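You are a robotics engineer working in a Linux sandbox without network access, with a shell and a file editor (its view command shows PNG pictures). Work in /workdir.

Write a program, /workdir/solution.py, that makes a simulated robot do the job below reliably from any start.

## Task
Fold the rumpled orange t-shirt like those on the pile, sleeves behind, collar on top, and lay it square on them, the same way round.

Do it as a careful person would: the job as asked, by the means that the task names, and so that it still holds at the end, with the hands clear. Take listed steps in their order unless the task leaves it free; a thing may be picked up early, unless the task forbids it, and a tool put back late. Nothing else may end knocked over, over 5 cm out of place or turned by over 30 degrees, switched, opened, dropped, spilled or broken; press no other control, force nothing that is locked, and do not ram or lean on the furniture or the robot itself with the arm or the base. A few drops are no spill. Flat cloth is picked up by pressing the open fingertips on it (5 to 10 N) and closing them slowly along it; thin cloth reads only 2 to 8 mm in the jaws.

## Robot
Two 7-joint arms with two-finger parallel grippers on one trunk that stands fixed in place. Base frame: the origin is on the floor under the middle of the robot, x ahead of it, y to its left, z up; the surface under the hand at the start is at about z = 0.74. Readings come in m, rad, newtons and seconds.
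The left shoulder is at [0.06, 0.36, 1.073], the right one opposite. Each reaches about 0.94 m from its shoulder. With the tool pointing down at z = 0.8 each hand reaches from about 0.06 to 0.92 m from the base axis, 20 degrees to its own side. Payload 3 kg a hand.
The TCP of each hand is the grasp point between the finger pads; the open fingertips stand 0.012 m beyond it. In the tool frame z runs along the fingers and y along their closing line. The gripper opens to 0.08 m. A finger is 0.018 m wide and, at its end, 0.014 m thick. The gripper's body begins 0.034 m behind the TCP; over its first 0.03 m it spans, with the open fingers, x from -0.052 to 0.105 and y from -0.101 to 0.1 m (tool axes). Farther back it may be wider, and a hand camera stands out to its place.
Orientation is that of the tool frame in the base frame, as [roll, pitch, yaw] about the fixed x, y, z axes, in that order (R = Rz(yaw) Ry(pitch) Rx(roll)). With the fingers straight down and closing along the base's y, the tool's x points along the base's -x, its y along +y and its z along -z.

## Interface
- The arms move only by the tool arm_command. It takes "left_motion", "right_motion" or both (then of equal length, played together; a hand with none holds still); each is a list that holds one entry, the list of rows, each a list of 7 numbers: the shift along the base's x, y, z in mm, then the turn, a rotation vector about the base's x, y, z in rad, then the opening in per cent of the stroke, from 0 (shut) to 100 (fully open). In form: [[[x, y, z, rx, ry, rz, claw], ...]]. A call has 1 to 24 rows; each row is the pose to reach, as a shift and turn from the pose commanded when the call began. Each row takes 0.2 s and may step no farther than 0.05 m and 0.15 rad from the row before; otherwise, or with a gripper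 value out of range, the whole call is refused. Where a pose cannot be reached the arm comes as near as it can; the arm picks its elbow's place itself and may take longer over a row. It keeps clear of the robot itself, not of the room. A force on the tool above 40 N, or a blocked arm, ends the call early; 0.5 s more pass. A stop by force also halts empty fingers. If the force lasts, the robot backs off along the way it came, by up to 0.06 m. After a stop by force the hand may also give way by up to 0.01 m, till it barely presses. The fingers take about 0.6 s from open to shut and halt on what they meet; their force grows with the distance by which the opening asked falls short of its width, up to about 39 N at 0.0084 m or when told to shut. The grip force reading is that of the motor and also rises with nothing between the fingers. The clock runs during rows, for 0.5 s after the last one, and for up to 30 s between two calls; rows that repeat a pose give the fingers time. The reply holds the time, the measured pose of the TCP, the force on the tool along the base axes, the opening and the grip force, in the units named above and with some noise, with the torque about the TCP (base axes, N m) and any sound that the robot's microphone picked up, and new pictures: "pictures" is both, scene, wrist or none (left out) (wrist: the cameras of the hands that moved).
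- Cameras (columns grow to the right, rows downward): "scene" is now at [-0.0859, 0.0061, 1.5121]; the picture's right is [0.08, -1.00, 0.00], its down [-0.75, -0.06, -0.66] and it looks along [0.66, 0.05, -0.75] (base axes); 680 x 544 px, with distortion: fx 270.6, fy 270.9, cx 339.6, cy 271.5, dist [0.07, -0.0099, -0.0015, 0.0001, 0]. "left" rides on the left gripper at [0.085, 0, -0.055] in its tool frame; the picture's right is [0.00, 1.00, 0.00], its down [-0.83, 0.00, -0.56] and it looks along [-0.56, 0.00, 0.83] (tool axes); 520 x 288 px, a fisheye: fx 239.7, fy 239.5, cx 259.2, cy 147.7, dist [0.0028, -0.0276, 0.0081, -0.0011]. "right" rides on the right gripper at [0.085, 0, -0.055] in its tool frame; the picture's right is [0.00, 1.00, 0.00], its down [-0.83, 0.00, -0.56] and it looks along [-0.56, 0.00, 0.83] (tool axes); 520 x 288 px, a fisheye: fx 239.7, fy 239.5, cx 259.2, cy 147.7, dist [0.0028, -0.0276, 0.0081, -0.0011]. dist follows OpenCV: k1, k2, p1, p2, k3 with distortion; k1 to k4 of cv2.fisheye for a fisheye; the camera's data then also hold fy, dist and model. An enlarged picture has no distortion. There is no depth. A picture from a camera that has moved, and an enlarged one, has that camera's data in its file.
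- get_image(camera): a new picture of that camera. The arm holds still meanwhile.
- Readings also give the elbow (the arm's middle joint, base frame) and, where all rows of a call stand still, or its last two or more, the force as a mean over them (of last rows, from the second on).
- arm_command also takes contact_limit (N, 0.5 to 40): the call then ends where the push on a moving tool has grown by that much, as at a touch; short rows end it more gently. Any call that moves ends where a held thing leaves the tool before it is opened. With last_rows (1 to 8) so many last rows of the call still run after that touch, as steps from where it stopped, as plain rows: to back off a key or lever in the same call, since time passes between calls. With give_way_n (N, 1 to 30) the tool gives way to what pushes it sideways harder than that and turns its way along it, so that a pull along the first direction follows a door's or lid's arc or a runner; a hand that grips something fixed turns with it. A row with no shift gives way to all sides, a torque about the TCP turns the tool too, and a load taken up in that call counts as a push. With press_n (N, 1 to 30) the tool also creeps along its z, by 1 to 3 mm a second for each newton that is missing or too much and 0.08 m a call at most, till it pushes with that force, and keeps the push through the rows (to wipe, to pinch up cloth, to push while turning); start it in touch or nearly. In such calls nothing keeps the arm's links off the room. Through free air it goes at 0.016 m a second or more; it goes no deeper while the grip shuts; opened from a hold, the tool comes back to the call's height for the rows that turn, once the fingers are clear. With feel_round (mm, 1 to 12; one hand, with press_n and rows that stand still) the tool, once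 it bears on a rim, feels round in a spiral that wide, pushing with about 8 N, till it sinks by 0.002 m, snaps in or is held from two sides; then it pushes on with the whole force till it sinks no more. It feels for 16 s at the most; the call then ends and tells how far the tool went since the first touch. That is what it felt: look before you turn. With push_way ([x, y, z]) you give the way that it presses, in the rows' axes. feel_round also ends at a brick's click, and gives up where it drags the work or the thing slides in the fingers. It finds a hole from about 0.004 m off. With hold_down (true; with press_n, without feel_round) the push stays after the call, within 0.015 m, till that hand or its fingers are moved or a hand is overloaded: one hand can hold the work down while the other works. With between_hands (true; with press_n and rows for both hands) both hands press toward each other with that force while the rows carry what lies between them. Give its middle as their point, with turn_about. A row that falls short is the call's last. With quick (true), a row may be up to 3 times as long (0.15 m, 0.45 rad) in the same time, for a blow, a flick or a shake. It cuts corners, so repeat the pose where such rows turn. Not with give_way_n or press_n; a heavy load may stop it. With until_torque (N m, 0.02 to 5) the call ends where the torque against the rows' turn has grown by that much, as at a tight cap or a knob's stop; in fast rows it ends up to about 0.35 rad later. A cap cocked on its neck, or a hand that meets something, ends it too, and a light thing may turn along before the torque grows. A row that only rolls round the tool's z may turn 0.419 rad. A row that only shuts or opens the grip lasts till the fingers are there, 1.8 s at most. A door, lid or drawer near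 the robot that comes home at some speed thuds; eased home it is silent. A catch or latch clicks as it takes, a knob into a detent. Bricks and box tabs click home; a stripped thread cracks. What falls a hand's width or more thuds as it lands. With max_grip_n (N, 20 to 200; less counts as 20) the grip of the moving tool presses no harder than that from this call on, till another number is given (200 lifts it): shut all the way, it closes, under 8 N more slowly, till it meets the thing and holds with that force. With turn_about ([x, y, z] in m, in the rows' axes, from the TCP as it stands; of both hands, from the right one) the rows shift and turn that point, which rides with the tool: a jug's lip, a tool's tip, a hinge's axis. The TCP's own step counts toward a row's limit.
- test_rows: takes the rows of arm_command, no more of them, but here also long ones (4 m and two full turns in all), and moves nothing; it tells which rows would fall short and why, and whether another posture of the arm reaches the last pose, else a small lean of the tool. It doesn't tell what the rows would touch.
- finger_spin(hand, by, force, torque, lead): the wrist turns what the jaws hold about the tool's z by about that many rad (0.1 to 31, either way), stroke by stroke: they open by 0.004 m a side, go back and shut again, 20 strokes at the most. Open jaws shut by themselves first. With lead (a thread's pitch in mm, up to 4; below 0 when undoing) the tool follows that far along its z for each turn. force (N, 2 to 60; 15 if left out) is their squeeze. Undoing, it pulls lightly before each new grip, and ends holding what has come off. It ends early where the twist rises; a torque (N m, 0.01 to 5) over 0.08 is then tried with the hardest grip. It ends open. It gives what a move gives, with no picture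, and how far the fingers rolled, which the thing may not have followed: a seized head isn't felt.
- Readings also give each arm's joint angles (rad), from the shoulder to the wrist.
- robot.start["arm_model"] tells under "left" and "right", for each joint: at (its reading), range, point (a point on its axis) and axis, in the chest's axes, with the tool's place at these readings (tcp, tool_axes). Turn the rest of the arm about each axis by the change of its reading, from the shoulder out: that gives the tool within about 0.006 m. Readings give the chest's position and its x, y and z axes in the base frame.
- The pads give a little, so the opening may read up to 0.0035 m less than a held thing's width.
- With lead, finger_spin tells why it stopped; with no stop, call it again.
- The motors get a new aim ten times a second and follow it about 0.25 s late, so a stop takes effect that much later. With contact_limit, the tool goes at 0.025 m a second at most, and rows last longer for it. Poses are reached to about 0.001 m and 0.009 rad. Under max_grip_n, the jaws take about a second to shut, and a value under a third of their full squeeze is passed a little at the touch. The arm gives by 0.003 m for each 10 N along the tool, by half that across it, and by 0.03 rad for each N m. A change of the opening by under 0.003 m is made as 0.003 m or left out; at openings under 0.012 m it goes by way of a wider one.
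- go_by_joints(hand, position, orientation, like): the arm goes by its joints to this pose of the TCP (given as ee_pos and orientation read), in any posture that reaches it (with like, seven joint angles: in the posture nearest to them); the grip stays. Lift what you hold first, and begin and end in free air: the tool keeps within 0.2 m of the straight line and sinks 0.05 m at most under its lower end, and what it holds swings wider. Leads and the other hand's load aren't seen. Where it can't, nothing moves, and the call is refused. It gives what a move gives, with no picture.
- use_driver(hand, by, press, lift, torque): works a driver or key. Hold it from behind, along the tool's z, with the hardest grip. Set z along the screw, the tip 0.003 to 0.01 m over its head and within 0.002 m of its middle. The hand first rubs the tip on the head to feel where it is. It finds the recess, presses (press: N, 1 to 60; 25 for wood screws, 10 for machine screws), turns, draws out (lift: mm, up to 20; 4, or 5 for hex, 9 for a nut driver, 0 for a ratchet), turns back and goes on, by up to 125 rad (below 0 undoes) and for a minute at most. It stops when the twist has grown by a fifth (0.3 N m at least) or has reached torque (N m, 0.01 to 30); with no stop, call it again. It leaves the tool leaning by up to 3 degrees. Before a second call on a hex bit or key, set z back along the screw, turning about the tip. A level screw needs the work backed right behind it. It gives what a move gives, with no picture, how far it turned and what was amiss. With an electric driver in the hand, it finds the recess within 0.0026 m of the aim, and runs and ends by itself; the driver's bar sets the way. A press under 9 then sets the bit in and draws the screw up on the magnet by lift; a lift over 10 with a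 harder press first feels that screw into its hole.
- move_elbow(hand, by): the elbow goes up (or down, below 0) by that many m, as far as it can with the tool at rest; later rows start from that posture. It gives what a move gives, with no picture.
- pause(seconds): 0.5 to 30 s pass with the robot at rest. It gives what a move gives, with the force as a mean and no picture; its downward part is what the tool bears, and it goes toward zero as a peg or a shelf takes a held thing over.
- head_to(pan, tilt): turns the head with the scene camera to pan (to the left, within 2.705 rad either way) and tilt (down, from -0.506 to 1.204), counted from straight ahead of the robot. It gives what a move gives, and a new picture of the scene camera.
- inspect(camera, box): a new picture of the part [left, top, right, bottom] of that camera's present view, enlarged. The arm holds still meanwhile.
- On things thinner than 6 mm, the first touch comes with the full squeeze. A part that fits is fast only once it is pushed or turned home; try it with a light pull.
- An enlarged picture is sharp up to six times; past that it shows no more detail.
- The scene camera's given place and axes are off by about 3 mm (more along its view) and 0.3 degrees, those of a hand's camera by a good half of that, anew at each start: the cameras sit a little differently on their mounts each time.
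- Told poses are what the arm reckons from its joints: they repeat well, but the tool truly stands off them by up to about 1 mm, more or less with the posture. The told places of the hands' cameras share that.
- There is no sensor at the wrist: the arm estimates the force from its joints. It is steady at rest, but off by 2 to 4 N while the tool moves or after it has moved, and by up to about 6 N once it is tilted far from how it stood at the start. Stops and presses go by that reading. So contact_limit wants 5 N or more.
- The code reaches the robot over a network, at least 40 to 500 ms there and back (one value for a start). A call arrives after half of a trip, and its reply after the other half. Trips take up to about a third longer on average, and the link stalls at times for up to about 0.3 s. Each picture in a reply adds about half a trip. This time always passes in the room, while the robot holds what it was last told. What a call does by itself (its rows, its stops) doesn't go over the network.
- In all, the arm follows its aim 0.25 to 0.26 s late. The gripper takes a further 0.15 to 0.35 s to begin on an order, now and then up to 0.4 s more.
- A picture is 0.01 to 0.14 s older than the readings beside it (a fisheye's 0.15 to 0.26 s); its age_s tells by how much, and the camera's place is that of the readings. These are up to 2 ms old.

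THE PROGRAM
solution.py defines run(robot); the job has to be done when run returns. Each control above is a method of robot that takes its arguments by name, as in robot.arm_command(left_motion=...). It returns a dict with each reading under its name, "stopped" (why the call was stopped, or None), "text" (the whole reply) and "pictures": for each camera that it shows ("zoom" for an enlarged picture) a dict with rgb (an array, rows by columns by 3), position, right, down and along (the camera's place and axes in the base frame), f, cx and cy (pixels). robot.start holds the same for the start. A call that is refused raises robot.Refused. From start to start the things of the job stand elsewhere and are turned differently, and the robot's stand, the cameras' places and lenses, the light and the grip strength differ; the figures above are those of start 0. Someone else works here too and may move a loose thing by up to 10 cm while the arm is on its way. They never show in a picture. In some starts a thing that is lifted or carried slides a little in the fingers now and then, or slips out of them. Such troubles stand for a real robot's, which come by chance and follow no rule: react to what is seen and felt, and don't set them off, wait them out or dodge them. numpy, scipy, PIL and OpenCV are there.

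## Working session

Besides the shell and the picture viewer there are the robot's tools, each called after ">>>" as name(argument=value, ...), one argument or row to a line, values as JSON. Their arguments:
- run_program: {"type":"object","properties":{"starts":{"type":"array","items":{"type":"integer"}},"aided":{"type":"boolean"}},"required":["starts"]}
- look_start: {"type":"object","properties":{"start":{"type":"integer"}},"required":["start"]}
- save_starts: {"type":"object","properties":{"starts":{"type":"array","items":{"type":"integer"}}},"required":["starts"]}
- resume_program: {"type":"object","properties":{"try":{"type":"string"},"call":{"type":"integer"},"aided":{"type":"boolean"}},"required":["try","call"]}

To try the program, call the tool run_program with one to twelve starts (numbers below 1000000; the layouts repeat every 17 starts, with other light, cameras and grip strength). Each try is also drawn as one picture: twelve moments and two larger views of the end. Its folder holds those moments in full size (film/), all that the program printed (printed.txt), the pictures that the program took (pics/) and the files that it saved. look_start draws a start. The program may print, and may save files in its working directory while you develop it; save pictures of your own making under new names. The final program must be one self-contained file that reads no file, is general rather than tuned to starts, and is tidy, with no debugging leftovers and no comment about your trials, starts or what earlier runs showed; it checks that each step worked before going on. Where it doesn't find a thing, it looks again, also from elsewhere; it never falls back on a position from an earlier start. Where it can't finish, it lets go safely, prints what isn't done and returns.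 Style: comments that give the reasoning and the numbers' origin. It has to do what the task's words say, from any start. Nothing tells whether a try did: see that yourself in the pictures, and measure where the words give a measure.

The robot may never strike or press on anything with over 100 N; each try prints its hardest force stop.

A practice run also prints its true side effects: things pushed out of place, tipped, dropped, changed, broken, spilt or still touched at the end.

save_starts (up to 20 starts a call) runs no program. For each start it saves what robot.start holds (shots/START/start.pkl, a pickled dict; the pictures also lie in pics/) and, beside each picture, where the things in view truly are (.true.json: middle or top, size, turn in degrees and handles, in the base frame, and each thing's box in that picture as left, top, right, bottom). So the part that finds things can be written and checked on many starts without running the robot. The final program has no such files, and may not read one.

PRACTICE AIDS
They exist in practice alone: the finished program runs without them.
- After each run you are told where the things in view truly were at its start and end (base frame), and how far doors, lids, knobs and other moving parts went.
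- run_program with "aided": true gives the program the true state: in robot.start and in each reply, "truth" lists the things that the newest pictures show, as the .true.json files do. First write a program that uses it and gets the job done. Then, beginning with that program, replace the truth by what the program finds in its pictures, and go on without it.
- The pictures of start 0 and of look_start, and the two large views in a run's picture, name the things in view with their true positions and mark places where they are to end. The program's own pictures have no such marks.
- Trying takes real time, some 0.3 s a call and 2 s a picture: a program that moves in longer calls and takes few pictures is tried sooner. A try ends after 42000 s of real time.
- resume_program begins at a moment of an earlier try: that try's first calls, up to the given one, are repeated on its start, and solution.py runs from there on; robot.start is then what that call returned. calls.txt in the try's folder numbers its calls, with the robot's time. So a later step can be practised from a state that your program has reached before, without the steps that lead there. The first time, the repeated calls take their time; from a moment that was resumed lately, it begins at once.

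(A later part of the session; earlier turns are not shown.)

```bash
cd /workdir; ls; ls runs | tail -15; wc -l dev/*.py solution.py
```

```text
__pycache__
dev
pics
runs
shots
solution.py
start0
035_start65
035_start67
035_start74
036_start59
036_start60
036_start62
036_start63
036_start66
036_start68
036_start69
036_start70
036_start71
036_start72
036_start75
036_start78
   293 dev/a_head.py
   286 dev/b_eyes.py
    74 dev/base.py
   325 dev/c_hands.py
   225 dev/core.py
   515 dev/d_job.py
    26 dev/e1.py
    20 dev/e2.py
    12 dev/ends.py
    15 dev/endview.py
    44 dev/fake.py
    80 dev/fake2.py
    26 dev/fk.py
    12 dev/last.py
    11 dev/lib.py
    28 dev/log.py
    16 dev/p1.py
    44 dev/p2.py
   104 dev/p3.py
    40 dev/p4.py
    31 dev/p5.py
    19 dev/p6.py
    16 dev/p7.py
    14 dev/pk.py
     9 dev/raw.py
    77 dev/shape.py
    31 dev/sheet.py
    13 dev/show.py
    19 dev/t1.py
    25 dev/t10.py
    25 dev/t11.py
    12 dev/t12.py
    12 dev/t13.py
    13 dev/t14.py
    16 dev/t15.py
    18 dev/t16.py
    20 dev/t2.py
    29 dev/t3.py
    13 dev/t4.py
    11 dev/t5.py
    14 dev/t6.py
    22 dev/t7.py
    20 dev/t8.py
     6 dev/t9.py
     1 dev/v.py
    18 dev/view.py
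    76 dev/x.py
    52 dev/x1.py
    66 dev/x2.py
    55 dev/x3.py
    80 dev/x4.py
    57 dev/x5.py
    12 dev/x6.py
    54 dev/xbase.py
     5 dev/y1.py
  1447 solution.py
  4604 total
```

```bash
cd /workdir; cat dev/d_job.py
```

```text
# ---------------------------------------------------------------- the job

BITE = 0.034         # cloth that a pinch gathers from the edge: the 16 mm inset and half of the opening
HANG = 0.392         # the strip's length under the fingertips: the shirt's at the shoulders, less most of a bite
HALF_HOLD = 0.074    # half of the least distance at which two upright hands clear each other
SPLAY = 0.28         # hands that lean apart by this angle leave room between the arms and keep the strip's sides shut
ROUNDING = 0.003     # the pile's rounded sides lie this much farther out than they are seen


class Job(Worker):
    def __init__(self, robot):
        super().__init__(robot)
        self.attempts = VAR["attempts"]
        self.faults = []
        self.rounds = VAR["rounds"]
        self.laid = []       # the ways in which the shirt has been laid down since it last lay flat
        self.loaded = False  # whether the shirt may lie on the pile

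    @property
    def rise(self):
        """The pile's height over the table."""
        return self.pile.top - self.top

    # ------------------------------------------------------------ unfolding

    def spread_out(self):
        """Gets the shirt flat and face down at the site, collar toward the robot; three or four rounds mostly do."""
        failed = []
        while self.rounds > 0:
            shape = self.look()
            room = self.make_room(shape)
            flat = shape.flat_frame()
            in_place = room and flat is not None and self.at_site(flat)
            if in_place and shape.print_centre() is None:
                self.laid = []
                return shape, flat
            self.rounds -= 1
            kind, grips, turn = self.choose_hold(shape, failed) if room and not in_place else ("rope", None, 0)
            DEV("HOLD", kind, round(turn, 2), "face up" if in_place else "")  #DEV
            count = len(self.laid)
            try:
                if grips:
                    self.pinch(grips, 0.004 if kind == "hem" else 0.008)
                    self.lay_flat(kind, turn)
                elif in_place:
                    self.turn_over(shape, flat)
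                else:
                    # What hung lowest is a true tip of the shirt. After a failure, another side is tried.
                    free_end = self.site.angle + (math.pi / 2 if self.laid[-1:] == ["rope"] else 0)
                    self.lay_rope(self.true_tip(shape, way(free_end + 2.0 * (failed.count("rope") // 2))))
            except Mishap as mishap:
                DEV("MISHAP", mishap)  #DEV
                self.recover()
            failed = [] if len(self.laid) > count else failed + [kind]
        raise GiveUp("the shirt could not be spread out")

    def turn_over(self, shape, flat):
        """For a shirt that lies face up: the wearer's left must come to the right hand, where a rope's held end goes."""
        spots = [shape.spot(flat.place(HEM_CORNER * [-1, 1])), shape.edge(flat, -1, 0.04), shape.edge(flat, -1, SLEEVE_V)]
        self.lay_rope(next((spot for spot in spots if self.grips("left", spot)), spots[-1]))

    def at_site(self, frame):
        return abs(wrap(frame.angle - self.site.angle - math.pi)) < 0.3 and dist(frame.place([0, LENGTH]), self.site.origin) < 0.07

    def choose_hold(self, shape, failed):
        """The best two-handed hold that the outline offers, its grips and the turn that squares it; else a rope."""
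        across = normal(way(self.site.angle))
        ends = [shape.tip(across), shape.tip(-across)]
        done = self.laid
        holds = [("hem", spots) for spots in shape.hem_corners()] if done[-3:] != ["hem"] * 3 else []
        if done[-1:] == ["rope"]:
            DEV("   rope length", round(dist(ends[0].xy, ends[1].xy), 3))  #DEV
            # A rope from a sleeve to the opposite hem corner is 0.47 m long, one from the collar 0.41 m.
            if dist(ends[0].xy, ends[1].xy) > VAR["rope"] or done[-2:] == ["rope"] * 2:
                holds.append(("ends", ends))
        elif done[-1:] == ["ends"] or done[-2:] == ["ends", "sleeves"]:
            # The ends were a sleeve and the opposite hem corner. The other sleeve hung lowest and now lies
            # farthest out; of the two ends, its fellow is the one farther from it.
            far = shape.tip(way(self.site.angle))
            holds.append(("sleeves", [far, max(ends, key=lambda end: dist(end.xy, far.xy))]))
        for kind, spots in holds:
            if failed.count(kind) > 1:
                continue
            line = unit(spots[0].xy - spots[1].xy)
            turn = wrap(heading(across) - heading(line if line[1] > 0 else -line))
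            # With one hand behind the other, the arms would meet.
            grips = self.grip_pair(spots, turn=turn) if abs(line[1]) > 0.3 else None
            if grips:
                return kind, grips, turn
        return "rope", None, 0

    def true_tip(self, shape, toward):
        """The cloth's tip on one side. The scene camera casts high folds over it, so a hand's camera looks too."""
        plan = shape.plan
        xy = shape.tip(toward).xy - toward * 0.05
        hand = next((h for h in HANDS if self.viewpoints(h, [xy], self.top)), None)
        if hand is None:
            return shape.tip(toward)
        cam = self.look_down(hand, [xy], self.top)[0]
        KEEP("tip", cam=cam, lo=xy - 0.2, hi=xy + 0.2)  #DEV
        top_view = Plan(cam, plan.z, plan.low, plan.xy[-1, -1] + plan.cell / 2)
        unseen = ~top_view.seen | (np.linalg.norm(plan.xy - xy, axis=-1) > 0.14)
        return (plan.shapes(shape.mask & (top_view.orange | unseen)) or [shape])[0].tip(toward)

    def lay_rope(self, spot, rise=0.0):
        """Hangs the shirt from one point and lays it out in a line, which puts the point farthest from it at the other end."""
        # The left hand lays the better rope, but over the pile it would meet the right arm.
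        options = [(grip.cost + 1.5 * (hand == ("left" if self.loaded else "right")), hand, grip)
                   for hand in HANDS for grip in self.grips(hand, spot, rise=rise)[:1]]
        if not options:
            raise Mishap("the cloth's tip is out of reach")
        _, hand, grip = min(options, key=lambda o: o[0])
        DEV("ROPE", hand, spot.xy.round(3), spot.inward.round(2))  #DEV
        self.park([h for h in HANDS if h != hand])
        self.pinch({hand: grip}, 0.02 if rise else 0.01)
        self.trail(hand)

    def trail(self, hand):
        """Lays down what one hand holds, which hangs about 0.5 m long.

        The left hand lays a rope across the site, the held end to the right. The right hand would
        meet the left arm on that path, so it draws a tail along the site, the free end far out.
        """
        arms, site = self.arms, self.site
        now = arms.pose[hand].pos
        # Cloth on the pile is lifted nearly free first, so as not to drag the top shirt along.
        self.carry({hand: arms.aim(hand, at(now, max(now[2], self.top + (0.45 if self.loaded else 0.15))))})
        across = hand == "left" and not self.loaded
        line = site.place([(u, 0.15) for u in np.arange(0.28, -0.24, -0.02)] if across else [(0, v) for v in np.arange(0.44, 0.05, -0.02)])
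        line = line[self.pile.beyond(line) > 0.08]
        start = next((xy for xy in line if in_reach(hand, self.above(xy, 0.53))), line[-1])
        ahead = unit(line[-1] - line[0]) * 0.06
        path = [(start, 0.53), (start + ahead, 0.42), (line[-1] - ahead, 0.05), (line[-1], 0.02)]
        self.carry(*({hand: arms.aim(hand, self.above(xy, height))} for xy, height in path))
        self.let_go([hand])
        self.laid.append("rope" if across else "tail")

    def lay_flat(self, kind, turn):
        """Hangs the shirt between both hands and draws it out on the site, so that friction smooths it."""
        arms, site = self.arms, self.site
        yaw = {h: arms.pose[h].yaw + turn for h in HANDS}
        width = dist(arms.pose["left"].pos, arms.pose["right"].pos)

        def line(v, height, lean=(0.0, 0.0)):
            return {h: arms.aim(h, self.above(site.place([SIDE[h] * width / 2, v]), height), yaw[h], lean=lean) for h in HANDS}

        def out_to(v, height):
            lines = [line(v - back, height) for back in np.arange(0, 0.15, 0.01)]
            return next((poses for poses in lines if all(in_reach(h, poses[h].pos) for h in HANDS)), lines[-1])

        self.carry({h: arms.aim(h, arms.pose[h].pos + UP * 0.12) for h in HANDS})
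        # Each path starts with the lower end just free and slants down, dragging it some 5 cm.
        if kind == "hem":
            back = -way(site.angle)
            path = [line(0.15, 0.46), line(-0.06, 0.44, back * 0.5), line(0.35, 0.06), line(LENGTH - 0.024, 0.012)]
        else:
            self.carry(line(0.25, 0.42))
            width = 0.56
            arms.try_move({**line(0.25, 0.42), "step": 0.01}, contact_limit=6)
            self.check_held(HANDS)
            width = dist(arms.pose["left"].pos, arms.pose["right"].pos) - 0.012
            path = [line(0.25, 0.42), out_to(0.47, 0.38), line(0.14, 0.05), line(0.09, 0.012)]
        self.carry(*path)
        self.let_go(HANDS)
        self.laid.append(kind)

    def recover(self):
        """Parks the hands after a miss, slip or stop. Cloth that still hangs is laid down first."""
        arms = self.arms
        hanging = [h for h in HANDS if arms.holds(h) and arms.pose[h].pos[2] > self.top + 0.1][:1]
        try:
            self.let_go([h for h in HANDS if h not in hanging])
            if hanging:
                self.trail(hanging[0])
        except Mishap:
            self.free_hands()

    def free_hands(self):
        """Opens and parks one hand at a time, so that neither is in the other's way."""
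        for hand in 2 * sorted(HANDS, key=lambda h: -self.arms.pose[h].pos[2]):
            try:
                self.let_go([hand])
            except Mishap:
                self.arms.raise_elbow(hand)

    # ------------------------------------------------------------ folding

    def fold_in(self, hand, spot, frame, lying, line, arch):
        """Carries the side's edge from a spot to the mirror image of where it lay flat; the side follows it."""
        arms = self.arms
        grips = self.grips(hand, spot, askew=0.9)
        self.pinch(grips and {hand: grips[0]})
        u, v = frame.own(lying.xy)
        start, end = arms.pose[hand].pos[:2], frame.place([math.copysign(1, u) * (2 * line - (abs(u) - BITE)), v])
        arc = [self.above(start + (end - start) * (1 - math.cos(t)) / 2, 0.003 + 0.003 * t + arch * dist(start, end) * math.sin(t))
               for t in np.linspace(0, math.pi, 8)[1:]]
        self.carry(*({hand: arms.aim(hand, pos)} for pos in arc))
        self.let_go([hand])
        return self.look()

    def fold_sides(self, flat, frame):
        """Folds both sides onto the back, each first at the hem and then by its sleeve; returns the strip's outline."""
        shape = flat
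        for hand in HANDS:
            side = -SIDE[hand]
            edge = shape.edge(frame, side, VAR["hem_v"])
            shape = self.fold_in(hand, edge, frame, edge, VAR["hem_line"], 0.5)
            # That has drawn the sleeve some 2 cm toward the hem.
            shape = self.fold_in(hand, shape.edge(frame, side, SLEEVE_V - VAR["drawn"]), frame, flat.edge(frame, side, SLEEVE_V), VAR["line"], 0.33)
            # The sleeve's pull may have flipped the hem's corner open again.
            opened = shape.edge(frame, side, VAR["hem_v"])
            if abs(frame.own(opened.xy)[0]) > 0.112:
                DEV("REFOLD", hand, frame.own(opened.xy).round(3))  #DEV
                shape = self.fold_in(hand, opened, frame, edge, VAR["hem_line"], 0.5)
        widths = np.array([[abs(frame.own(shape.edge(frame, side, v).xy)[0]) for v in np.linspace(0.03, 0.38, 8)] for side in (-1, 1)])
        DEV("strip", (widths * 1000).round().astype(int).tolist())  #DEV
        self.require(np.ptp(widths, axis=1).max() < 0.032 and abs(widths.sum(0).max() - self.pile.size[0]) < 0.035,
                     "the sides aren't folded straight")
        return shape

    def bar(self, frame, u, v, height, half=HALF_HOLD, splay=None, back=0.0, tilt=(0.0, 0.0)):
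        """Both hands' poses side by side, the jaws closing along v; tilt sets the left one ahead and higher."""
        poses = {}
        splay = VAR["splay"] if splay is None else splay
        for hand in HANDS:
            side = SIDE[hand]
            yaw = frame.angle - side * math.pi / 2
            pos = self.above(frame.place([u + side * half, v + side * tilt[0] / 2]), height + side * tilt[1] / 2)
            poses[hand] = self.arms.aim(hand, pos, yaw, lean=way(yaw) * splay - way(frame.angle) * back)
        return poses

    def lift_strip(self, strip, frame):
        """Hangs the strip from its shoulders; returns the frame under the hands and half of their distance."""
        # The folding may have bent the strip, so the axis is taken anew from its collar half.
        middles = [(strip.edge(frame, 1, v).xy + strip.edge(frame, -1, v).xy) / 2 for v in (0.37, 0.35, 0.33, 0.2, 0.16, 0.12)]
        axis = Frame(np.mean(middles[:3], 0), heading(np.mean(middles[3:], 0) - np.mean(middles[:3], 0)))
        uv = axis.own(strip.rim)
        # Close to the shoulders' corners, the pinches take in the folded sides too, which would else swing open.
        half = max(HALF_HOLD, np.ptp(uv[uv[:, 1] < 0, 0]) / 2 - VAR["inset"])
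        v = np.mean([uv[abs(uv[:, 0] - u) < 0.005, 1].min() for u in (half, -half)])
        poses = self.bar(axis, 0, v + VAR["claw"] * 0.0004 - 0.002, 0, half, 0)
        self.pinch({h: Grip(p._replace(claw=VAR["claw"]), way(axis.angle) * VAR["travel"], 0) for h, p in poses.items()}, 0.007)
        DEV("lift", round(half, 3), round(v, 3), round(np.ptp(uv[uv[:, 1] < 0, 0]), 3), round(wrap(axis.angle - frame.angle - math.pi), 3), [self.arms.gap(h) for h in HANDS])  #DEV
        under = Frame(axis.place([0, v + 0.26]), axis.angle)
        # Going toward the hem peels the strip off the table. Drawn apart, the shoulders take the sag out of the front.
        taut = half + VAR["spread"] / 2
        self.carry(self.bar(under, 0, -0.2, 0.1, half, 0), self.bar(under, 0, -0.11, 0.27, half, 0.7 * VAR["splay"]),
                   self.bar(under, 0, 0, self.rise + HANG + 0.025, taut))
        for hand in HANDS:
            self.arms.raise_elbow(hand)
        return under, taut

    def hem_offset(self, under):
        """How far to the left the hanging strip's lower end is, once it has stopped swinging."""
        self.arms.move({**self.arms.pose, "rows": 4})
        shape = self.look()
        # The outline is cast back from the table onto the upright plane through the hands.
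        eye = shape.plan.cam["position"]
        near, rim = under.own(eye[:2]), under.own(shape.rim)
        z = eye[2] + near[1] / (near[1] - rim[:, 1]) * (shape.plan.z - eye[2])
        # The strip's sides curl back, about 25 mm behind that plane.
        u = near[0] + (near[1] - 0.025) / (near[1] - rim[:, 1]) * (rim[:, 0] - near[0])
        low = u[z < z.min() + 0.08]
        DEV("lower end", round((low.min() + low.max()) / 2, 3), "width", round(np.ptp(low), 3), "z", round(z.min() - self.top, 3))  #DEV
        self.check_held(HANDS)
        # A shut strip ends 3 to 6 cm over the table and curls to about 0.14 m; a side that isn't held hangs lower and wider.
        self.require(z.min() > self.top + 0.015 and np.ptp(low) < 0.172, "a side of the strip has swung open")
        return (low.min() + low.max()) / 2

    def fold_onto_pile(self, strip, frame):
        """Draws the hem half out on the pile and lays the collar half over it."""
        under, half = self.lift_strip(strip, frame)
        hanging = self.rise + HANG + 0.025
        # Unequal bites hang the strip askew. Raising a hand moves the hem about 1.5 times as far to its side.
        tilt = np.clip(-self.hem_offset(under) / 2, -0.012, 0.012)
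        self.carry(self.bar(under, 0, 0, hanging, half, tilt=(0, tilt)))
        aside = -self.hem_offset(under)
        SNAP(self, under)  #DEV
        pile = self.pile.frame
        self.loaded = True
        above = self.bar(pile, aside, 0.085, hanging, half, tilt=(0, tilt))
        self.carry(above, {**above, "rows": 3})
        REL(self, "hang")  #DEV
        # This path drags the hem a little, which smooths that half and leaves it 0.187 m beyond the third point.
        path = ((0.075, HANG, 0.0), (VAR["hem"] - 0.14, 0.33, 0.2), (VAR["hem"] - 0.187, 0.3, 0.25), (VAR["hem"] - 0.2, 0.22, 0.25))
        self.carry(*({**self.bar(pile, aside * height / HANG, v, self.rise + height, half, back=back, tilt=(0, tilt)), "step": 0.03}
                     for v, height, back in path))
        REL(self, "drawn")  #DEV
        # The collar half swings over on an arc about the fold.
        radius = 0.171
        self.carry(*(self.bar(pile, 0, VAR["land"] - radius * (1 - math.sin(t)), self.rise + 0.022 + 0.15 * math.cos(t),
                              half - (VAR["narrow"] if t < 1.5 else VAR["narrow_end"]) / 2 * (t > 0.1), back=0.25 + (VAR["back"] - 0.25) * math.sin(t),
                              tilt=(tilt * math.sin(t), tilt * math.cos(t))) for t in np.linspace(0, math.pi / 2, 5)))
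        REL(self, "landed")  #DEV
        # The sweep unrolls what the jaws had gathered.
        self.let_go(HANDS, sweep=way(pile.angle) * 0.03)
        REL(self, "end")  #DEV

    def stroke(self):
        """Strokes the chest toward the collar with two fingertips, which draws out a pleat."""
        arms, pile = self.arms, self.pile.frame

        def pose(height):
            return {"right": arms.aim("right", self.above(pile.place([0, VAR["stroke_v"]]), self.rise + height), pile.angle, 45)}

        arms.move(pose(0.15), pose(0.05), {**pose(0.025), "rows": 2})
        self.press(["right"], 4)
        DEV("   stroke at", round(arms.pose["right"].pos[2] - TIP - self.pile.top, 4), arms.force("right"))  #DEV
        end = arms.pose["right"].shifted(at(way(pile.angle) * VAR["stroke"], 0))
        arms.move({"right": end, "rows": 5}, press_n=4, push_way=[0, 0, -1])
        arms.move({"right": arms.pose["right"].shifted(UP * 0.02), "rows": 2}, pose(0.15))

    def check_on_pile(self):
        """Judges the shirt by its outline, its print and its shading; a pleat is stroked out."""
        pile = self.pile
        for strokes_left in (2, 1, 0):
            self.park()  #DEV
            c = pile.frame.origin; KEEP("endraw", cam=self.eyes.enlarged(0.79, c - 0.16, c + 0.16).cam)  #DEV
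            laid = self.measure_folded(pile.frame, pile.top + 0.03)
            uv = pile.frame.own(laid.rim)
            shift = pile.frame.own(laid.print_at) - pile.frame.own(pile.print_at)
            DEV("laid", "low", uv.min(0).round(3), "high", uv.max(0).round(3), "shift", shift.round(3), "top", round(laid.top - pile.top, 3), "out", pile.beyond(laid.rim).max().round(3), "shading", round(laid.shading, 3), round(pile.shading, 3))  #DEV
            REL(self, "laid")  #DEV
            # A stroke moves the print some 7 mm toward the collar.
            if laid.shading < VAR["stroke_at"] * pile.shading or shift[1] > 0.018 or not strokes_left:
                break
            DEV("STROKE")  #DEV
            self.stroke()
        self.require(laid.top > pile.top + 0.008, "the shirt doesn't lie on the pile")
        # Shirt and pile have one colour, so edges that lie back can't be seen. The fold lies back by half the print's shift.
        self.require(pile.beyond(laid.rim).max() < 0.022 and np.ptp(uv[:, 0]) < pile.size[0] + 0.028
                     and (abs(shift) < (0.02, 0.028)).all(), "the shirt doesn't lie square on the pile")
        sides = [side * uv[(side * uv[:, 0] > 0) & (abs(uv[:, 1]) < 0.095), 0] for side in (1, -1)]
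        DEV("poke", [round(side.max() - np.median(side), 3) for side in sides])  #DEV
        self.require(all(side.max() - np.median(side) < 0.014 for side in sides), "something sticks out at the shirt's side")
        # Pleats and a rolled collar shade the chest 1.6 to 2.3 times as strongly as the pile's; smooth cloth up to 1.4 times.
        self.require(laid.shading < 1.5 * pile.shading, "the shirt's chest or collar isn't smooth")

    # ------------------------------------------------------------ the pile

    def fence(self, frame, side, bend, gap=0.0, height=0.0):
        """The right hand's pose with its open fingers along the foot of the pile, to push it toward that side of u.

        Both fingers bear alike when they stand off the middle by the path's bend times the square
        of the pile's friction radius, 8 cm. The lean keeps the gripper's body over the shirts.
        """
        lean = 0.15 if side > 0 else 0.45
        xy = frame.place([-side * (self.pile.size[0] / 2 + ROUNDING + TIP + gap), side * 0.08**2 * bend])
        return Pose(self.above(xy, 0.003 + height + tilt_rise(lean)), frame.angle + math.pi / 2, side * normal(way(frame.angle)) * lean, 100)

    def loading_place(self, strip):
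        """Where both hands can work over the pile: at its home, or the nearest place that it can be slid to."""
        home = self.home

        def cost(length, bend):
            frame = home.slid(length, length * bend)
            pile = self.pile.moved(frame)
            far = stretch("left", frame.place([HALF_HOLD, 0.085]))
            # Up to 0.76 m the left hand reaches with its splay alone; beyond that it has to lean more and more.
            total = 0.25 * length + 0.03 * abs(length * bend) + 0.02 * (length > 0) + over(far - 0.76) + 5 * over(far - 0.82)
            total += 0.3 * over(abs(frame.angle - 0.15) - 0.43)
            total += 5 * over(VAR["near"] - stretch("right", frame.place([-HALF_HOLD, -0.12])))
            total += 5 * over(0.03 - self.table.room(pile.corners()).min())
            for share in np.linspace(0, 1, 4):
                passing = self.pile.moved(home.slid(share * length, share * length * bend))
                total += 5 * over(0.04 - passing.beyond(strip.rim).min())
                for side in (1, -1) if length else ():
                    pose = self.fence(passing.frame, side, bend)
                    total += 5 * over(0.33 - stretch("right", pose.pos)) + (not reaches("right", pose.pos, pose.lean))
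            return total

        options = [(0.0, 0.0)] + [(length, bend) for length in np.arange(0.06, 0.41, 0.02) for bend in np.arange(-4.5, 4.6, 0.5)]
        length, bend = min(options, key=lambda o: cost(*o))
        DEV("loading", round(length, 2), bend, round(cost(length, bend), 3), "far", stretch("left", home.slid(length, length * bend).place([HALF_HOLD, 0.085])).round(3))  #DEV
        return home.slid(length, length * bend)

    def slide_pile(self, goal):
        """Pushes the pile to a frame, always square to its side, since a slanting push slips; then measures it."""
        start = self.pile.frame
        length = dist(start.origin, goal.origin)
        if abs(start.own(goal.origin)[0]) < 0.025:
            return
        side = np.sign(start.own(goal.origin)[0])
        bend = wrap(goal.angle - start.angle) / length
        curve = interpolate.CubicHermiteSpline([0, 1], [start.origin, goal.origin],
                                               [side * normal(way(f.angle)) * length for f in (start, goal)])
        frames = [Frame(curve(s), heading(-side * normal(curve(s, 1)))) for s in np.linspace(0, 1, 9)]

        def pose(frame, *offsets):
            return {"right": self.fence(frame, side, bend, *offsets)}

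        self.arms.move(pose(start, 0.025, 0.15), pose(start, 0.025, 0.03), {**pose(start, 0.025), "rows": 2})
        self.arms.move({**pose(start), "step": 0.012}, *({**pose(f), "step": 0.02} for f in frames[1:]),
                       pose(goal), pose(goal, 0.025), pose(goal, 0.025, 0.12))
        self.pile = self.pile.moved(goal)
        self.measure_pile()

    def measure_pile(self):
        """Takes the pile's place anew; a shirt that lies on it would falsify its size and height."""
        seen = self.measure_folded(self.pile.frame, self.pile.top)
        self.pile = self.pile.moved(seen.frame) if self.loaded else seen
        self.park(["right"])

    def make_room(self, shape):
        """Slides the pile to its siding, unless the shirt lies in the way; tells whether it is there."""
        off = self.pile.frame.own(self.siding.origin)[0]
        if off > -0.035:
            return True
        if min(pile.beyond(shape.rim).min() for pile in (self.pile, self.pile.moved(self.siding))) < 0.06:
            return False
        self.slide_pile(self.siding)
        return True

    def fetch_pile(self, strip):
        """The left hand seldom reaches the pile where it stands, so the pile comes nearer for the last fold."""
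        self.measure_pile()
        self.slide_pile(self.loading_place(strip))

    def return_pile(self):
        self.slide_pile(self.home)
        self.slide_pile(self.pile.frame.slid(self.pile.frame.own(self.home.origin)[0], 0))
        self.park()
        # A thing counts as out of place from 5 cm or 30 degrees on.
        if dist(self.pile.frame.origin, self.home.origin) > 0.045 or abs(wrap(self.pile.frame.angle - self.home.angle)) > 0.45:
            raise Mishap("it didn't follow the hand")

    def take_off_pile(self):
        """Lifts a badly laid shirt off the pile: by what hangs down to the table, else by its chest."""
        pile = self.pile
        self.park()
        wide = self.overview()
        fallen = [shape for shape in wide.shapes(self.beside_pile(wide)) if shape.area > 0.015]
        if fallen:
            self.lay_rope(fallen[0].tip(unit(fallen[0].centre - pile.frame.origin)), 0.001)
        else:
            self.lay_rope(Spot(pile.frame.place([0.04, 0.06]), -way(pile.frame.angle), False), self.rise)
        self.loaded = False
        self.measure_pile()

    # ------------------------------------------------------------ the whole job

    def require(self, good, fault):
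        """A fault starts the job anew; in the last attempt it is only noted."""
        if not good:
            DEV("FAULT", fault)  #DEV
            if self.attempts > 0:
                raise Mishap(fault)
            self.faults.append(fault)

    def attempt(self):
        if self.site is None:
            self.survey()
        if self.loaded:
            self.take_off_pile()
        shape, frame = self.spread_out()
        DEV("FLAT", self.arms.reading["t"])  #DEV
        strip = self.fold_sides(shape, frame)
        self.fetch_pile(strip)
        self.fold_onto_pile(strip, frame)
        self.check_on_pile()

    def do(self):
        while True:
            self.attempts -= 1
            try:
                return self.attempt()
            except Mishap as mishap:
                DEV("RESTART", mishap)  #DEV
                self.recover()
                if self.attempts == 0:
                    raise


VAR = {}


def REL(job, name):  #DEV
    if not _TRUTH[0] or not _PILE[0]: return  #DEV
    t = _TRUTH[0]; xy, yaw, _ = _PILE[0][0]; f = Frame(np.array(xy), math.radians(yaw + 90))  #DEV
    DEV("REL", name, [(*f.own(np.array(q[:2])).round(3).tolist(), round(q[2] - 0.782, 3)) for q in t["own_corners"] + [t["neck"]]], "top", t["top_z"], _PILE[0])  #DEV


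def SNAP(job, under):  #DEV
    if VAR.get("wrist"):  #DEV
        for h in HANDS: KEEP("wraw", cam=job.eyes.take(h))  #DEV
    uv = project(job.eyes.scene, [at(under.place([d, 0]), z) for d in (-0.17, 0.17) for z in (0.77, 1.24)])  #DEV
    KEEP("raw", cam=job.arms.robot.inspect(camera="scene", box=[int(v) for v in np.r_[np.maximum(uv.min(0), 0), uv.max(0)]])["pictures"]["zoom"])  #DEV


def VARY(k):  #DEV
    return {}  #DEV


VAR.update(rounds=7, attempts=1, hem_v=0.045, hem_line=0.088, line=0.092, drawn=0.022, inset=0.022, claw=52, travel=0.67, spread=0.02, splay=0.28, narrow=0.02, narrow_end=0.01, back=0.45, hem=0.087, land=0.068, near=0.29, wrist=0, stroke_at=1.15, stroke_v=0.025, stroke=0.018, rope=0.44)  #DEV


def run(robot):
    k = layout(robot)  #DEV
    VAR.update(VARY(k))  #DEV
    DEV('VAR', k, VARY(k))  #DEV
    job = Job(robot)
    try:
        job.do()
    except (Mishap, GiveUp) as reason:
        print("Not done:", reason)
        DEV("NOT DONE", reason)  #DEV
        job.free_hands()
    try:
        if job.home is not None:
            job.return_pile()
    except Mishap as reason:
        print("Not done: the pile may not be back in its place:", reason)
        job.free_hands()
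    for fault in job.faults:
        print("Not done neatly:", fault)
```

```bash
cd /workdir; cat dev/a_head.py dev/log.py
```

```text
"""Folds a rumpled t-shirt like those on the pile and lays it square on them.

1. Survey the table and the pile.
2. Unfold: hang the shirt from one tip, then from two, until its hem or its shoulders lie free.
   Held by those, it is laid flat, face down, with the collar toward the robot.
3. Fold both sides in by their sleeves, then the collar half over the hem half. The print and
   the collar are now on top, and the collar points away from the robot.
4. Draw the packet onto the pile by its side edge.

Every step is judged from a new picture. After a bad one the work goes back to step 2.
"""
import math
from typing import NamedTuple

import cv2
import numpy as np
from scipy import interpolate, ndimage, optimize
from scipy.spatial.transform import Rotation

HANDS = ("left", "right")
SIDE = {"left": 1, "right": -1}
UP = np.array([0.0, 0.0, 1.0])
TOLD_TOP = 0.74      # the table's height as told; it is felt before any cloth is touched
TIP = 0.012          # the fingertips stand this far beyond the TCP
HALF_FINGER = 0.009
CRAMPED = 0.35       # nearer than this to its shoulder, a hand meets its own arm's foot
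# Corners of the gripper's body and camera in tool axes, from the told sizes.
BODY = np.array([(x, y, z) for x in (-0.055, 0.12) for y in (-0.102, 0.102) for z in (-0.034, -0.11)])


class Mishap(Exception):
    """A step didn't work, but the job can go on from what is seen next."""


class GiveUp(Exception):
    """The job can't be finished."""


def unit(v):
    v = np.asarray(v, float)
    return v / max(np.linalg.norm(v), 1e-9)


def heading(v):
    return math.atan2(v[1], v[0])


def way(angle):
    return np.array([np.cos(angle), np.sin(angle)])


def normal(v):
    return np.array([-v[1], v[0]])


def wrap(angle):
    return (angle + math.pi) % (2 * math.pi) - math.pi


def dist(a, b):
    return float(np.linalg.norm(np.subtract(a, b)))


def at(xy, z):
    return np.array([xy[0], xy[1], z], float)


def over(excess):
    return np.maximum(excess, 0)


class Frame(NamedTuple):
    """Axes on the table: v runs along the angle, u to the left of it."""
    origin: np.ndarray
    angle: float

    def place(self, uv):
        uv = np.asarray(uv, float)
        return self.origin + uv[..., :1] * normal(way(self.angle)) + uv[..., 1:] * way(self.angle)

    def own(self, xy):
        rel = np.asarray(xy) - self.origin
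        return np.stack([rel @ normal(way(self.angle)), rel @ way(self.angle)], -1)

    def slid(self, length, turn):
        """The frame after it has gone along its own u on a circular arc."""
        chord = length * np.sinc(turn / 2 / math.pi)
        return Frame(self.origin + normal(way(self.angle + turn / 2)) * chord, self.angle + turn)


# ---------------------------------------------------------------- arms

class Pose(NamedTuple):
    """A hand's pose. At yaw 0 the jaws close along y and the camera is on the robot's side.

    lean is a level vector: the way the fingers tip from straight down, as long as the angle.
    """
    pos: np.ndarray
    yaw: float
    lean: np.ndarray
    claw: float

    def rotation(self):
        tip = Rotation.from_rotvec([self.lean[1], -self.lean[0], 0.0])
        return tip * Rotation.from_euler("z", self.yaw) * Rotation.from_euler("y", math.pi)

    def toward(self, other, share):
        return Pose(*(a + (b - a) * share for a, b in zip(self, other)))

    def shifted(self, by):
        return self._replace(pos=self.pos + by)

    def body(self):
        return self.pos + self.rotation().apply(BODY)


def shoulder(hand):
    return np.array([0.06, 0.36 * SIDE[hand], 1.073])


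def stretch(hand, xy):
    """The level distance from a hand's shoulder."""
    return np.linalg.norm(np.asarray(xy)[..., :2] - shoulder(hand)[:2], axis=-1)


def outward(hand, pos):
    return unit(np.asarray(pos)[:2] - shoulder(hand)[:2])


def reaches(hand, pos, lean):
    """Whether the wrist stays within the arm's length (link sizes from the arm model)."""
    size = np.linalg.norm(lean)
    axis = at(unit(lean) * math.sin(size), -math.cos(size))
    arm = pos - 0.207 * axis - shoulder(hand)
    along = arm @ axis
    return math.hypot(along, np.linalg.norm(arm - along * axis) - 0.088) <= 0.69


def lean_to_reach(hand, pos, toward, most, lean=(0.0, 0.0)):
    """The lean with the least added along `toward` that brings pos within reach, or None."""
    for size in np.arange(0, most + 1e-6, 0.025):
        if reaches(hand, pos, lean + toward * size):
            return lean + toward * size
    return None


def in_reach(hand, pos):
    return lean_to_reach(hand, pos, outward(hand, pos), 1.3) is not None


def tilt_rise(lean):
    """How much higher the TCP must be for fingertips that lean about their closing line."""
    return TIP * (math.cos(lean) - 1) + HALF_FINGER * math.sin(lean)


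def wrist_room(hand, pos, yaw):
    """How far the last joint is from the ends of its range (from the arm model)."""
    joint = SIDE[hand] * (yaw - heading(outward(hand, pos)))
    return min(joint + 3.648, 2.077 - joint)


def apart(one, other):
    """Whether two hands keep 15 mm between their bodies, seen from above."""
    a, b = one.body()[:, :2], other.body()[:, :2]
    ways = [way(yaw + k * math.pi / 2) for yaw in (one.yaw, other.yaw) for k in range(4)]
    return any((a @ w).min() - (b @ w).max() > 0.015 for w in ways)


class Arms:
    """Turns poses in the base frame into the rows of arm_command."""

    def __init__(self, robot):
        self.robot = robot
        self.reading = robot.start
        self.pose = {}
        for hand in HANDS:
            shut = self.reading[hand + "_grip_force"] > 3
            self.note(hand, 0.0 if shut else min(100.0, self.gap(hand) / 0.0008))

    def note(self, hand, claw):
        """Takes the hand's pose from the last reading."""
        pos = np.array(self.reading[hand + "_ee_pos"], float)
        turn = Rotation.from_euler("xyz", self.reading[hand + "_orientation"])
        axis = turn.apply(UP)
        lean = unit(axis[:2]) * math.acos(min(1.0, -axis[2]))
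        upright = Rotation.from_rotvec([-lean[1], lean[0], 0.0]) * turn
        yaw = heading(-upright.apply([1.0, 0, 0]))
        # The last joint tells which whole turn the yaw is on.
        about = heading(outward(hand, pos)) + SIDE[hand] * self.reading[hand + "_joint angles"][6]
        self.pose[hand] = Pose(pos, about + wrap(yaw - about), lean, claw)

    def gap(self, hand):
        return self.reading[hand + "_finger_gap"]

    def force(self, hand):
        """How hard the hand presses down."""
        return self.reading[hand + "_wrist_force"][2]

    def holds(self, hand):
        """Thin cloth reads 2 mm or more in shut jaws; empty ones read under 1 mm."""
        return self.pose[hand].claw == 0 and self.gap(hand) > 0.0012

    def aim(self, hand, pos, yaw=None, claw=None, lean=(0.0, 0.0)):
        """A pose at pos, leaning as asked and then outward just enough to reach it."""
        now = self.pose[hand]
        pos = np.asarray(pos, float)
        lean = lean_to_reach(hand, pos, outward(hand, pos), 1.3, lean)
        if lean is None:
            lean = outward(hand, pos) * 1.1
        return Pose(pos, now.yaw if yaw is None else yaw, lean, now.claw if claw is None else claw)

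    def send(self, rows, **options):
        motion = {}
        for hand in rows[0]:
            base = self.pose[hand]
            back = base.rotation().inv()
            motion[hand + "_motion"] = [[[*map(float, (row[hand].pos - base.pos) * 1000),
                                          *map(float, (row[hand].rotation() * back).as_rotvec()),
                                          float(np.clip(row[hand].claw, 0, 100))] for row in rows]]
        self.reading = self.robot.arm_command(pictures="none", **motion, **options)
        done = not self.reading["stopped"]
        for hand, goal in rows[-1].items():
            self.note(hand, goal.claw)
            done &= dist(self.pose[hand].pos, goal.pos) < (0.05 if "press_n" in options else 0.015)
        LOG(self, rows, options, done)  #DEV
        return done

    def try_move(self, *stages, **options):
        """Goes straight from stage to stage; tells whether the hands got there.

        A stage gives poses by hand, and may ask for at least so many "rows" or a shorter "step".
        Rows stay a little under the limits of 0.05 m and 0.15 rad.
        """
        hands = [h for h in HANDS if any(h in stage for stage in stages)]
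        now = {h: self.pose[h] for h in hands}
        rows = []
        for stage in stages:
            goal = {h: stage.get(h, now[h]) for h in hands}
            count = stage.get("rows", 1)
            for h in hands:
                count = max(count, math.ceil(dist(goal[h].pos, now[h].pos) / stage.get("step", 0.047)),
                            math.ceil(self.turn(now[h], goal[h]) / 0.14))
            rows += [{h: now[h].toward(goal[h], k / count) for h in hands} for k in range(1, count + 1)]
            now = goal
        while rows:
            # A rotation vector can't tell a turn of more than half a circle.
            count = 1
            while count < min(24, len(rows)) and all(self.turn(self.pose[h], rows[count][h]) < 2.9 for h in hands):
                count += 1
            if not self.send(rows[:count], **options):
                return False
            rows = rows[count:]
        return True

    @staticmethod
    def turn(one, other):
        return abs(one.yaw - other.yaw) + dist(one.lean, other.lean)

    def move(self, *stages, **options):
        if not self.try_move(*stages, **options):
            raise Mishap(self.reading["stopped"] or "a hand fell short of its place")

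    def twisted(self, hand):
        """Whether the elbow has swung aside, from where the arm soon runs into a joint's end."""
        return max(abs(self.reading[hand + "_joint angles"][k]) for k in (2, 4)) > 0.7

    def raise_elbow(self, hand):
        """Brings a twisted arm upright with its hand at rest."""
        if self.twisted(hand):
            DEV("   elbow", hand, self.reading[hand + "_joint angles"])  #DEV
            try:
                self.reading = self.robot.move_elbow(hand=hand, by=0.3)
            except self.robot.Refused as refusal:
                DEV("   refused", refusal)  #DEV
                return
            self.note(hand, self.pose[hand].claw)
            DEV("   elbow now", self.reading[hand + "_joint angles"], self.reading["stopped"], self.reading["text"][:200])  #DEV

    def untwist(self, hand):
        """Brings an arm with an empty hand in free air back to the upright posture."""
        self.raise_elbow(hand)
        if self.twisted(hand):
            pose = self.pose[hand]
            try:
                self.reading = self.robot.go_by_joints(
                    hand=hand, position=pose.pos.tolist(), orientation=pose.rotation().as_euler("xyz").tolist(),
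                    like=[0, 0, 0, 2.0, 0, 1.13, -0.5])
            except self.robot.Refused:
                return
            self.note(hand, pose.claw)
            DEV("   untwist", hand, self.reading[hand + "_joint angles"])  #DEV


import time, pickle, sys
_OUT=open('full.txt','w')
def DEV(*a): print(*a,file=_OUT,flush=True)
_T0=time.time(); _N=[0]; _TRUTH=[None]
_PILE=[None]
def _truth(rep):
    p=[(t["centre"][:2],t["yaw"],t["tilt"]) for t in sorted(rep.get("truth",[]) or [],key=lambda t:-t["centre"][2]) if 'yaw' in t and 'folded' in t['name']]
    if p: _PILE[0]=p
    for t in rep.get('truth',[]) or []:
        if 'own_corners' in t: _TRUTH[0]=t; return t
def LOG(arms, rows, options, done):
    r=arms.reading; t=_truth(r)
    s=f"[{time.time()-_T0:.0f}s t={r['t']}] {len(rows)} rows {options or ''} {'' if done else 'NOT DONE'}"
    for h in rows[0]:
        s+=f" | {h[0]} {r[h+'_ee_pos']} err={dist(r[h+'_ee_pos'],rows[-1][h].pos)*1000:.0f} yaw={rows[-1][h].yaw:.2f} lean={np.linalg.norm(rows[-1][h].lean):.2f} F={r[h+'_wrist_force']} gap={r[h+'_finger_gap']} g={r[h+'_grip_force']} q={[round(v,1) for v in r[h+'_joint angles']]}"
    DEV(s)
    if not done or r['stopped']: DEV('   !!', r['stopped'], '|', ' / '.join(l for l in r['text'].split('\n') if not l.startswith(('left_','right_','chest','head','t:','left joints','right joints')))[:400])
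    if t: DEV('      T', t['own_corners'], t['neck'], t['lies_open'], t['top_z'])
def KEEP(name, **what):
    _N[0]+=1
    what['truth']=_TRUTH[0]; what['pile']=_PILE[0]
    pickle.dump(what, open(f'k{_N[0]:02d}_{name}.pkl','wb'))
    DEV('   keep', _N[0], name, _PILE[0])
PILES={0:(.529,-.428,32),1:(.411,-.374,33),2:(.582,-.482,-30),3:(.452,-.391,-14),4:(.706,-.412,16),5:(.585,-.509,-23),6:(.465,-.196,-9),7:(.615,-.278,-33),8:(.568,-.41,-5),9:(.461,-.435,-9),10:(.588,-.36,-23),11:(.639,-.433,6),12:(.525,-.298,-3),13:(.496,-.285,12),14:(.458,-.356,-25),15:(.497,-.406,-19),16:(.411,-.428,-31)}
NEAR={0:.285,1:.19,2:.28,3:.235,4:.44,5:.24,6:.24,7:.285,8:.24,9:.29,10:.29,11:.39,12:.29,13:.24,14:.24,15:.24,16:.19}
def layout(robot):
    _truth(robot.start)
    return min(PILES,key=lambda k:dist(PILES[k][:2],_PILE[0][0][0])) if _PILE[0] else -1
```

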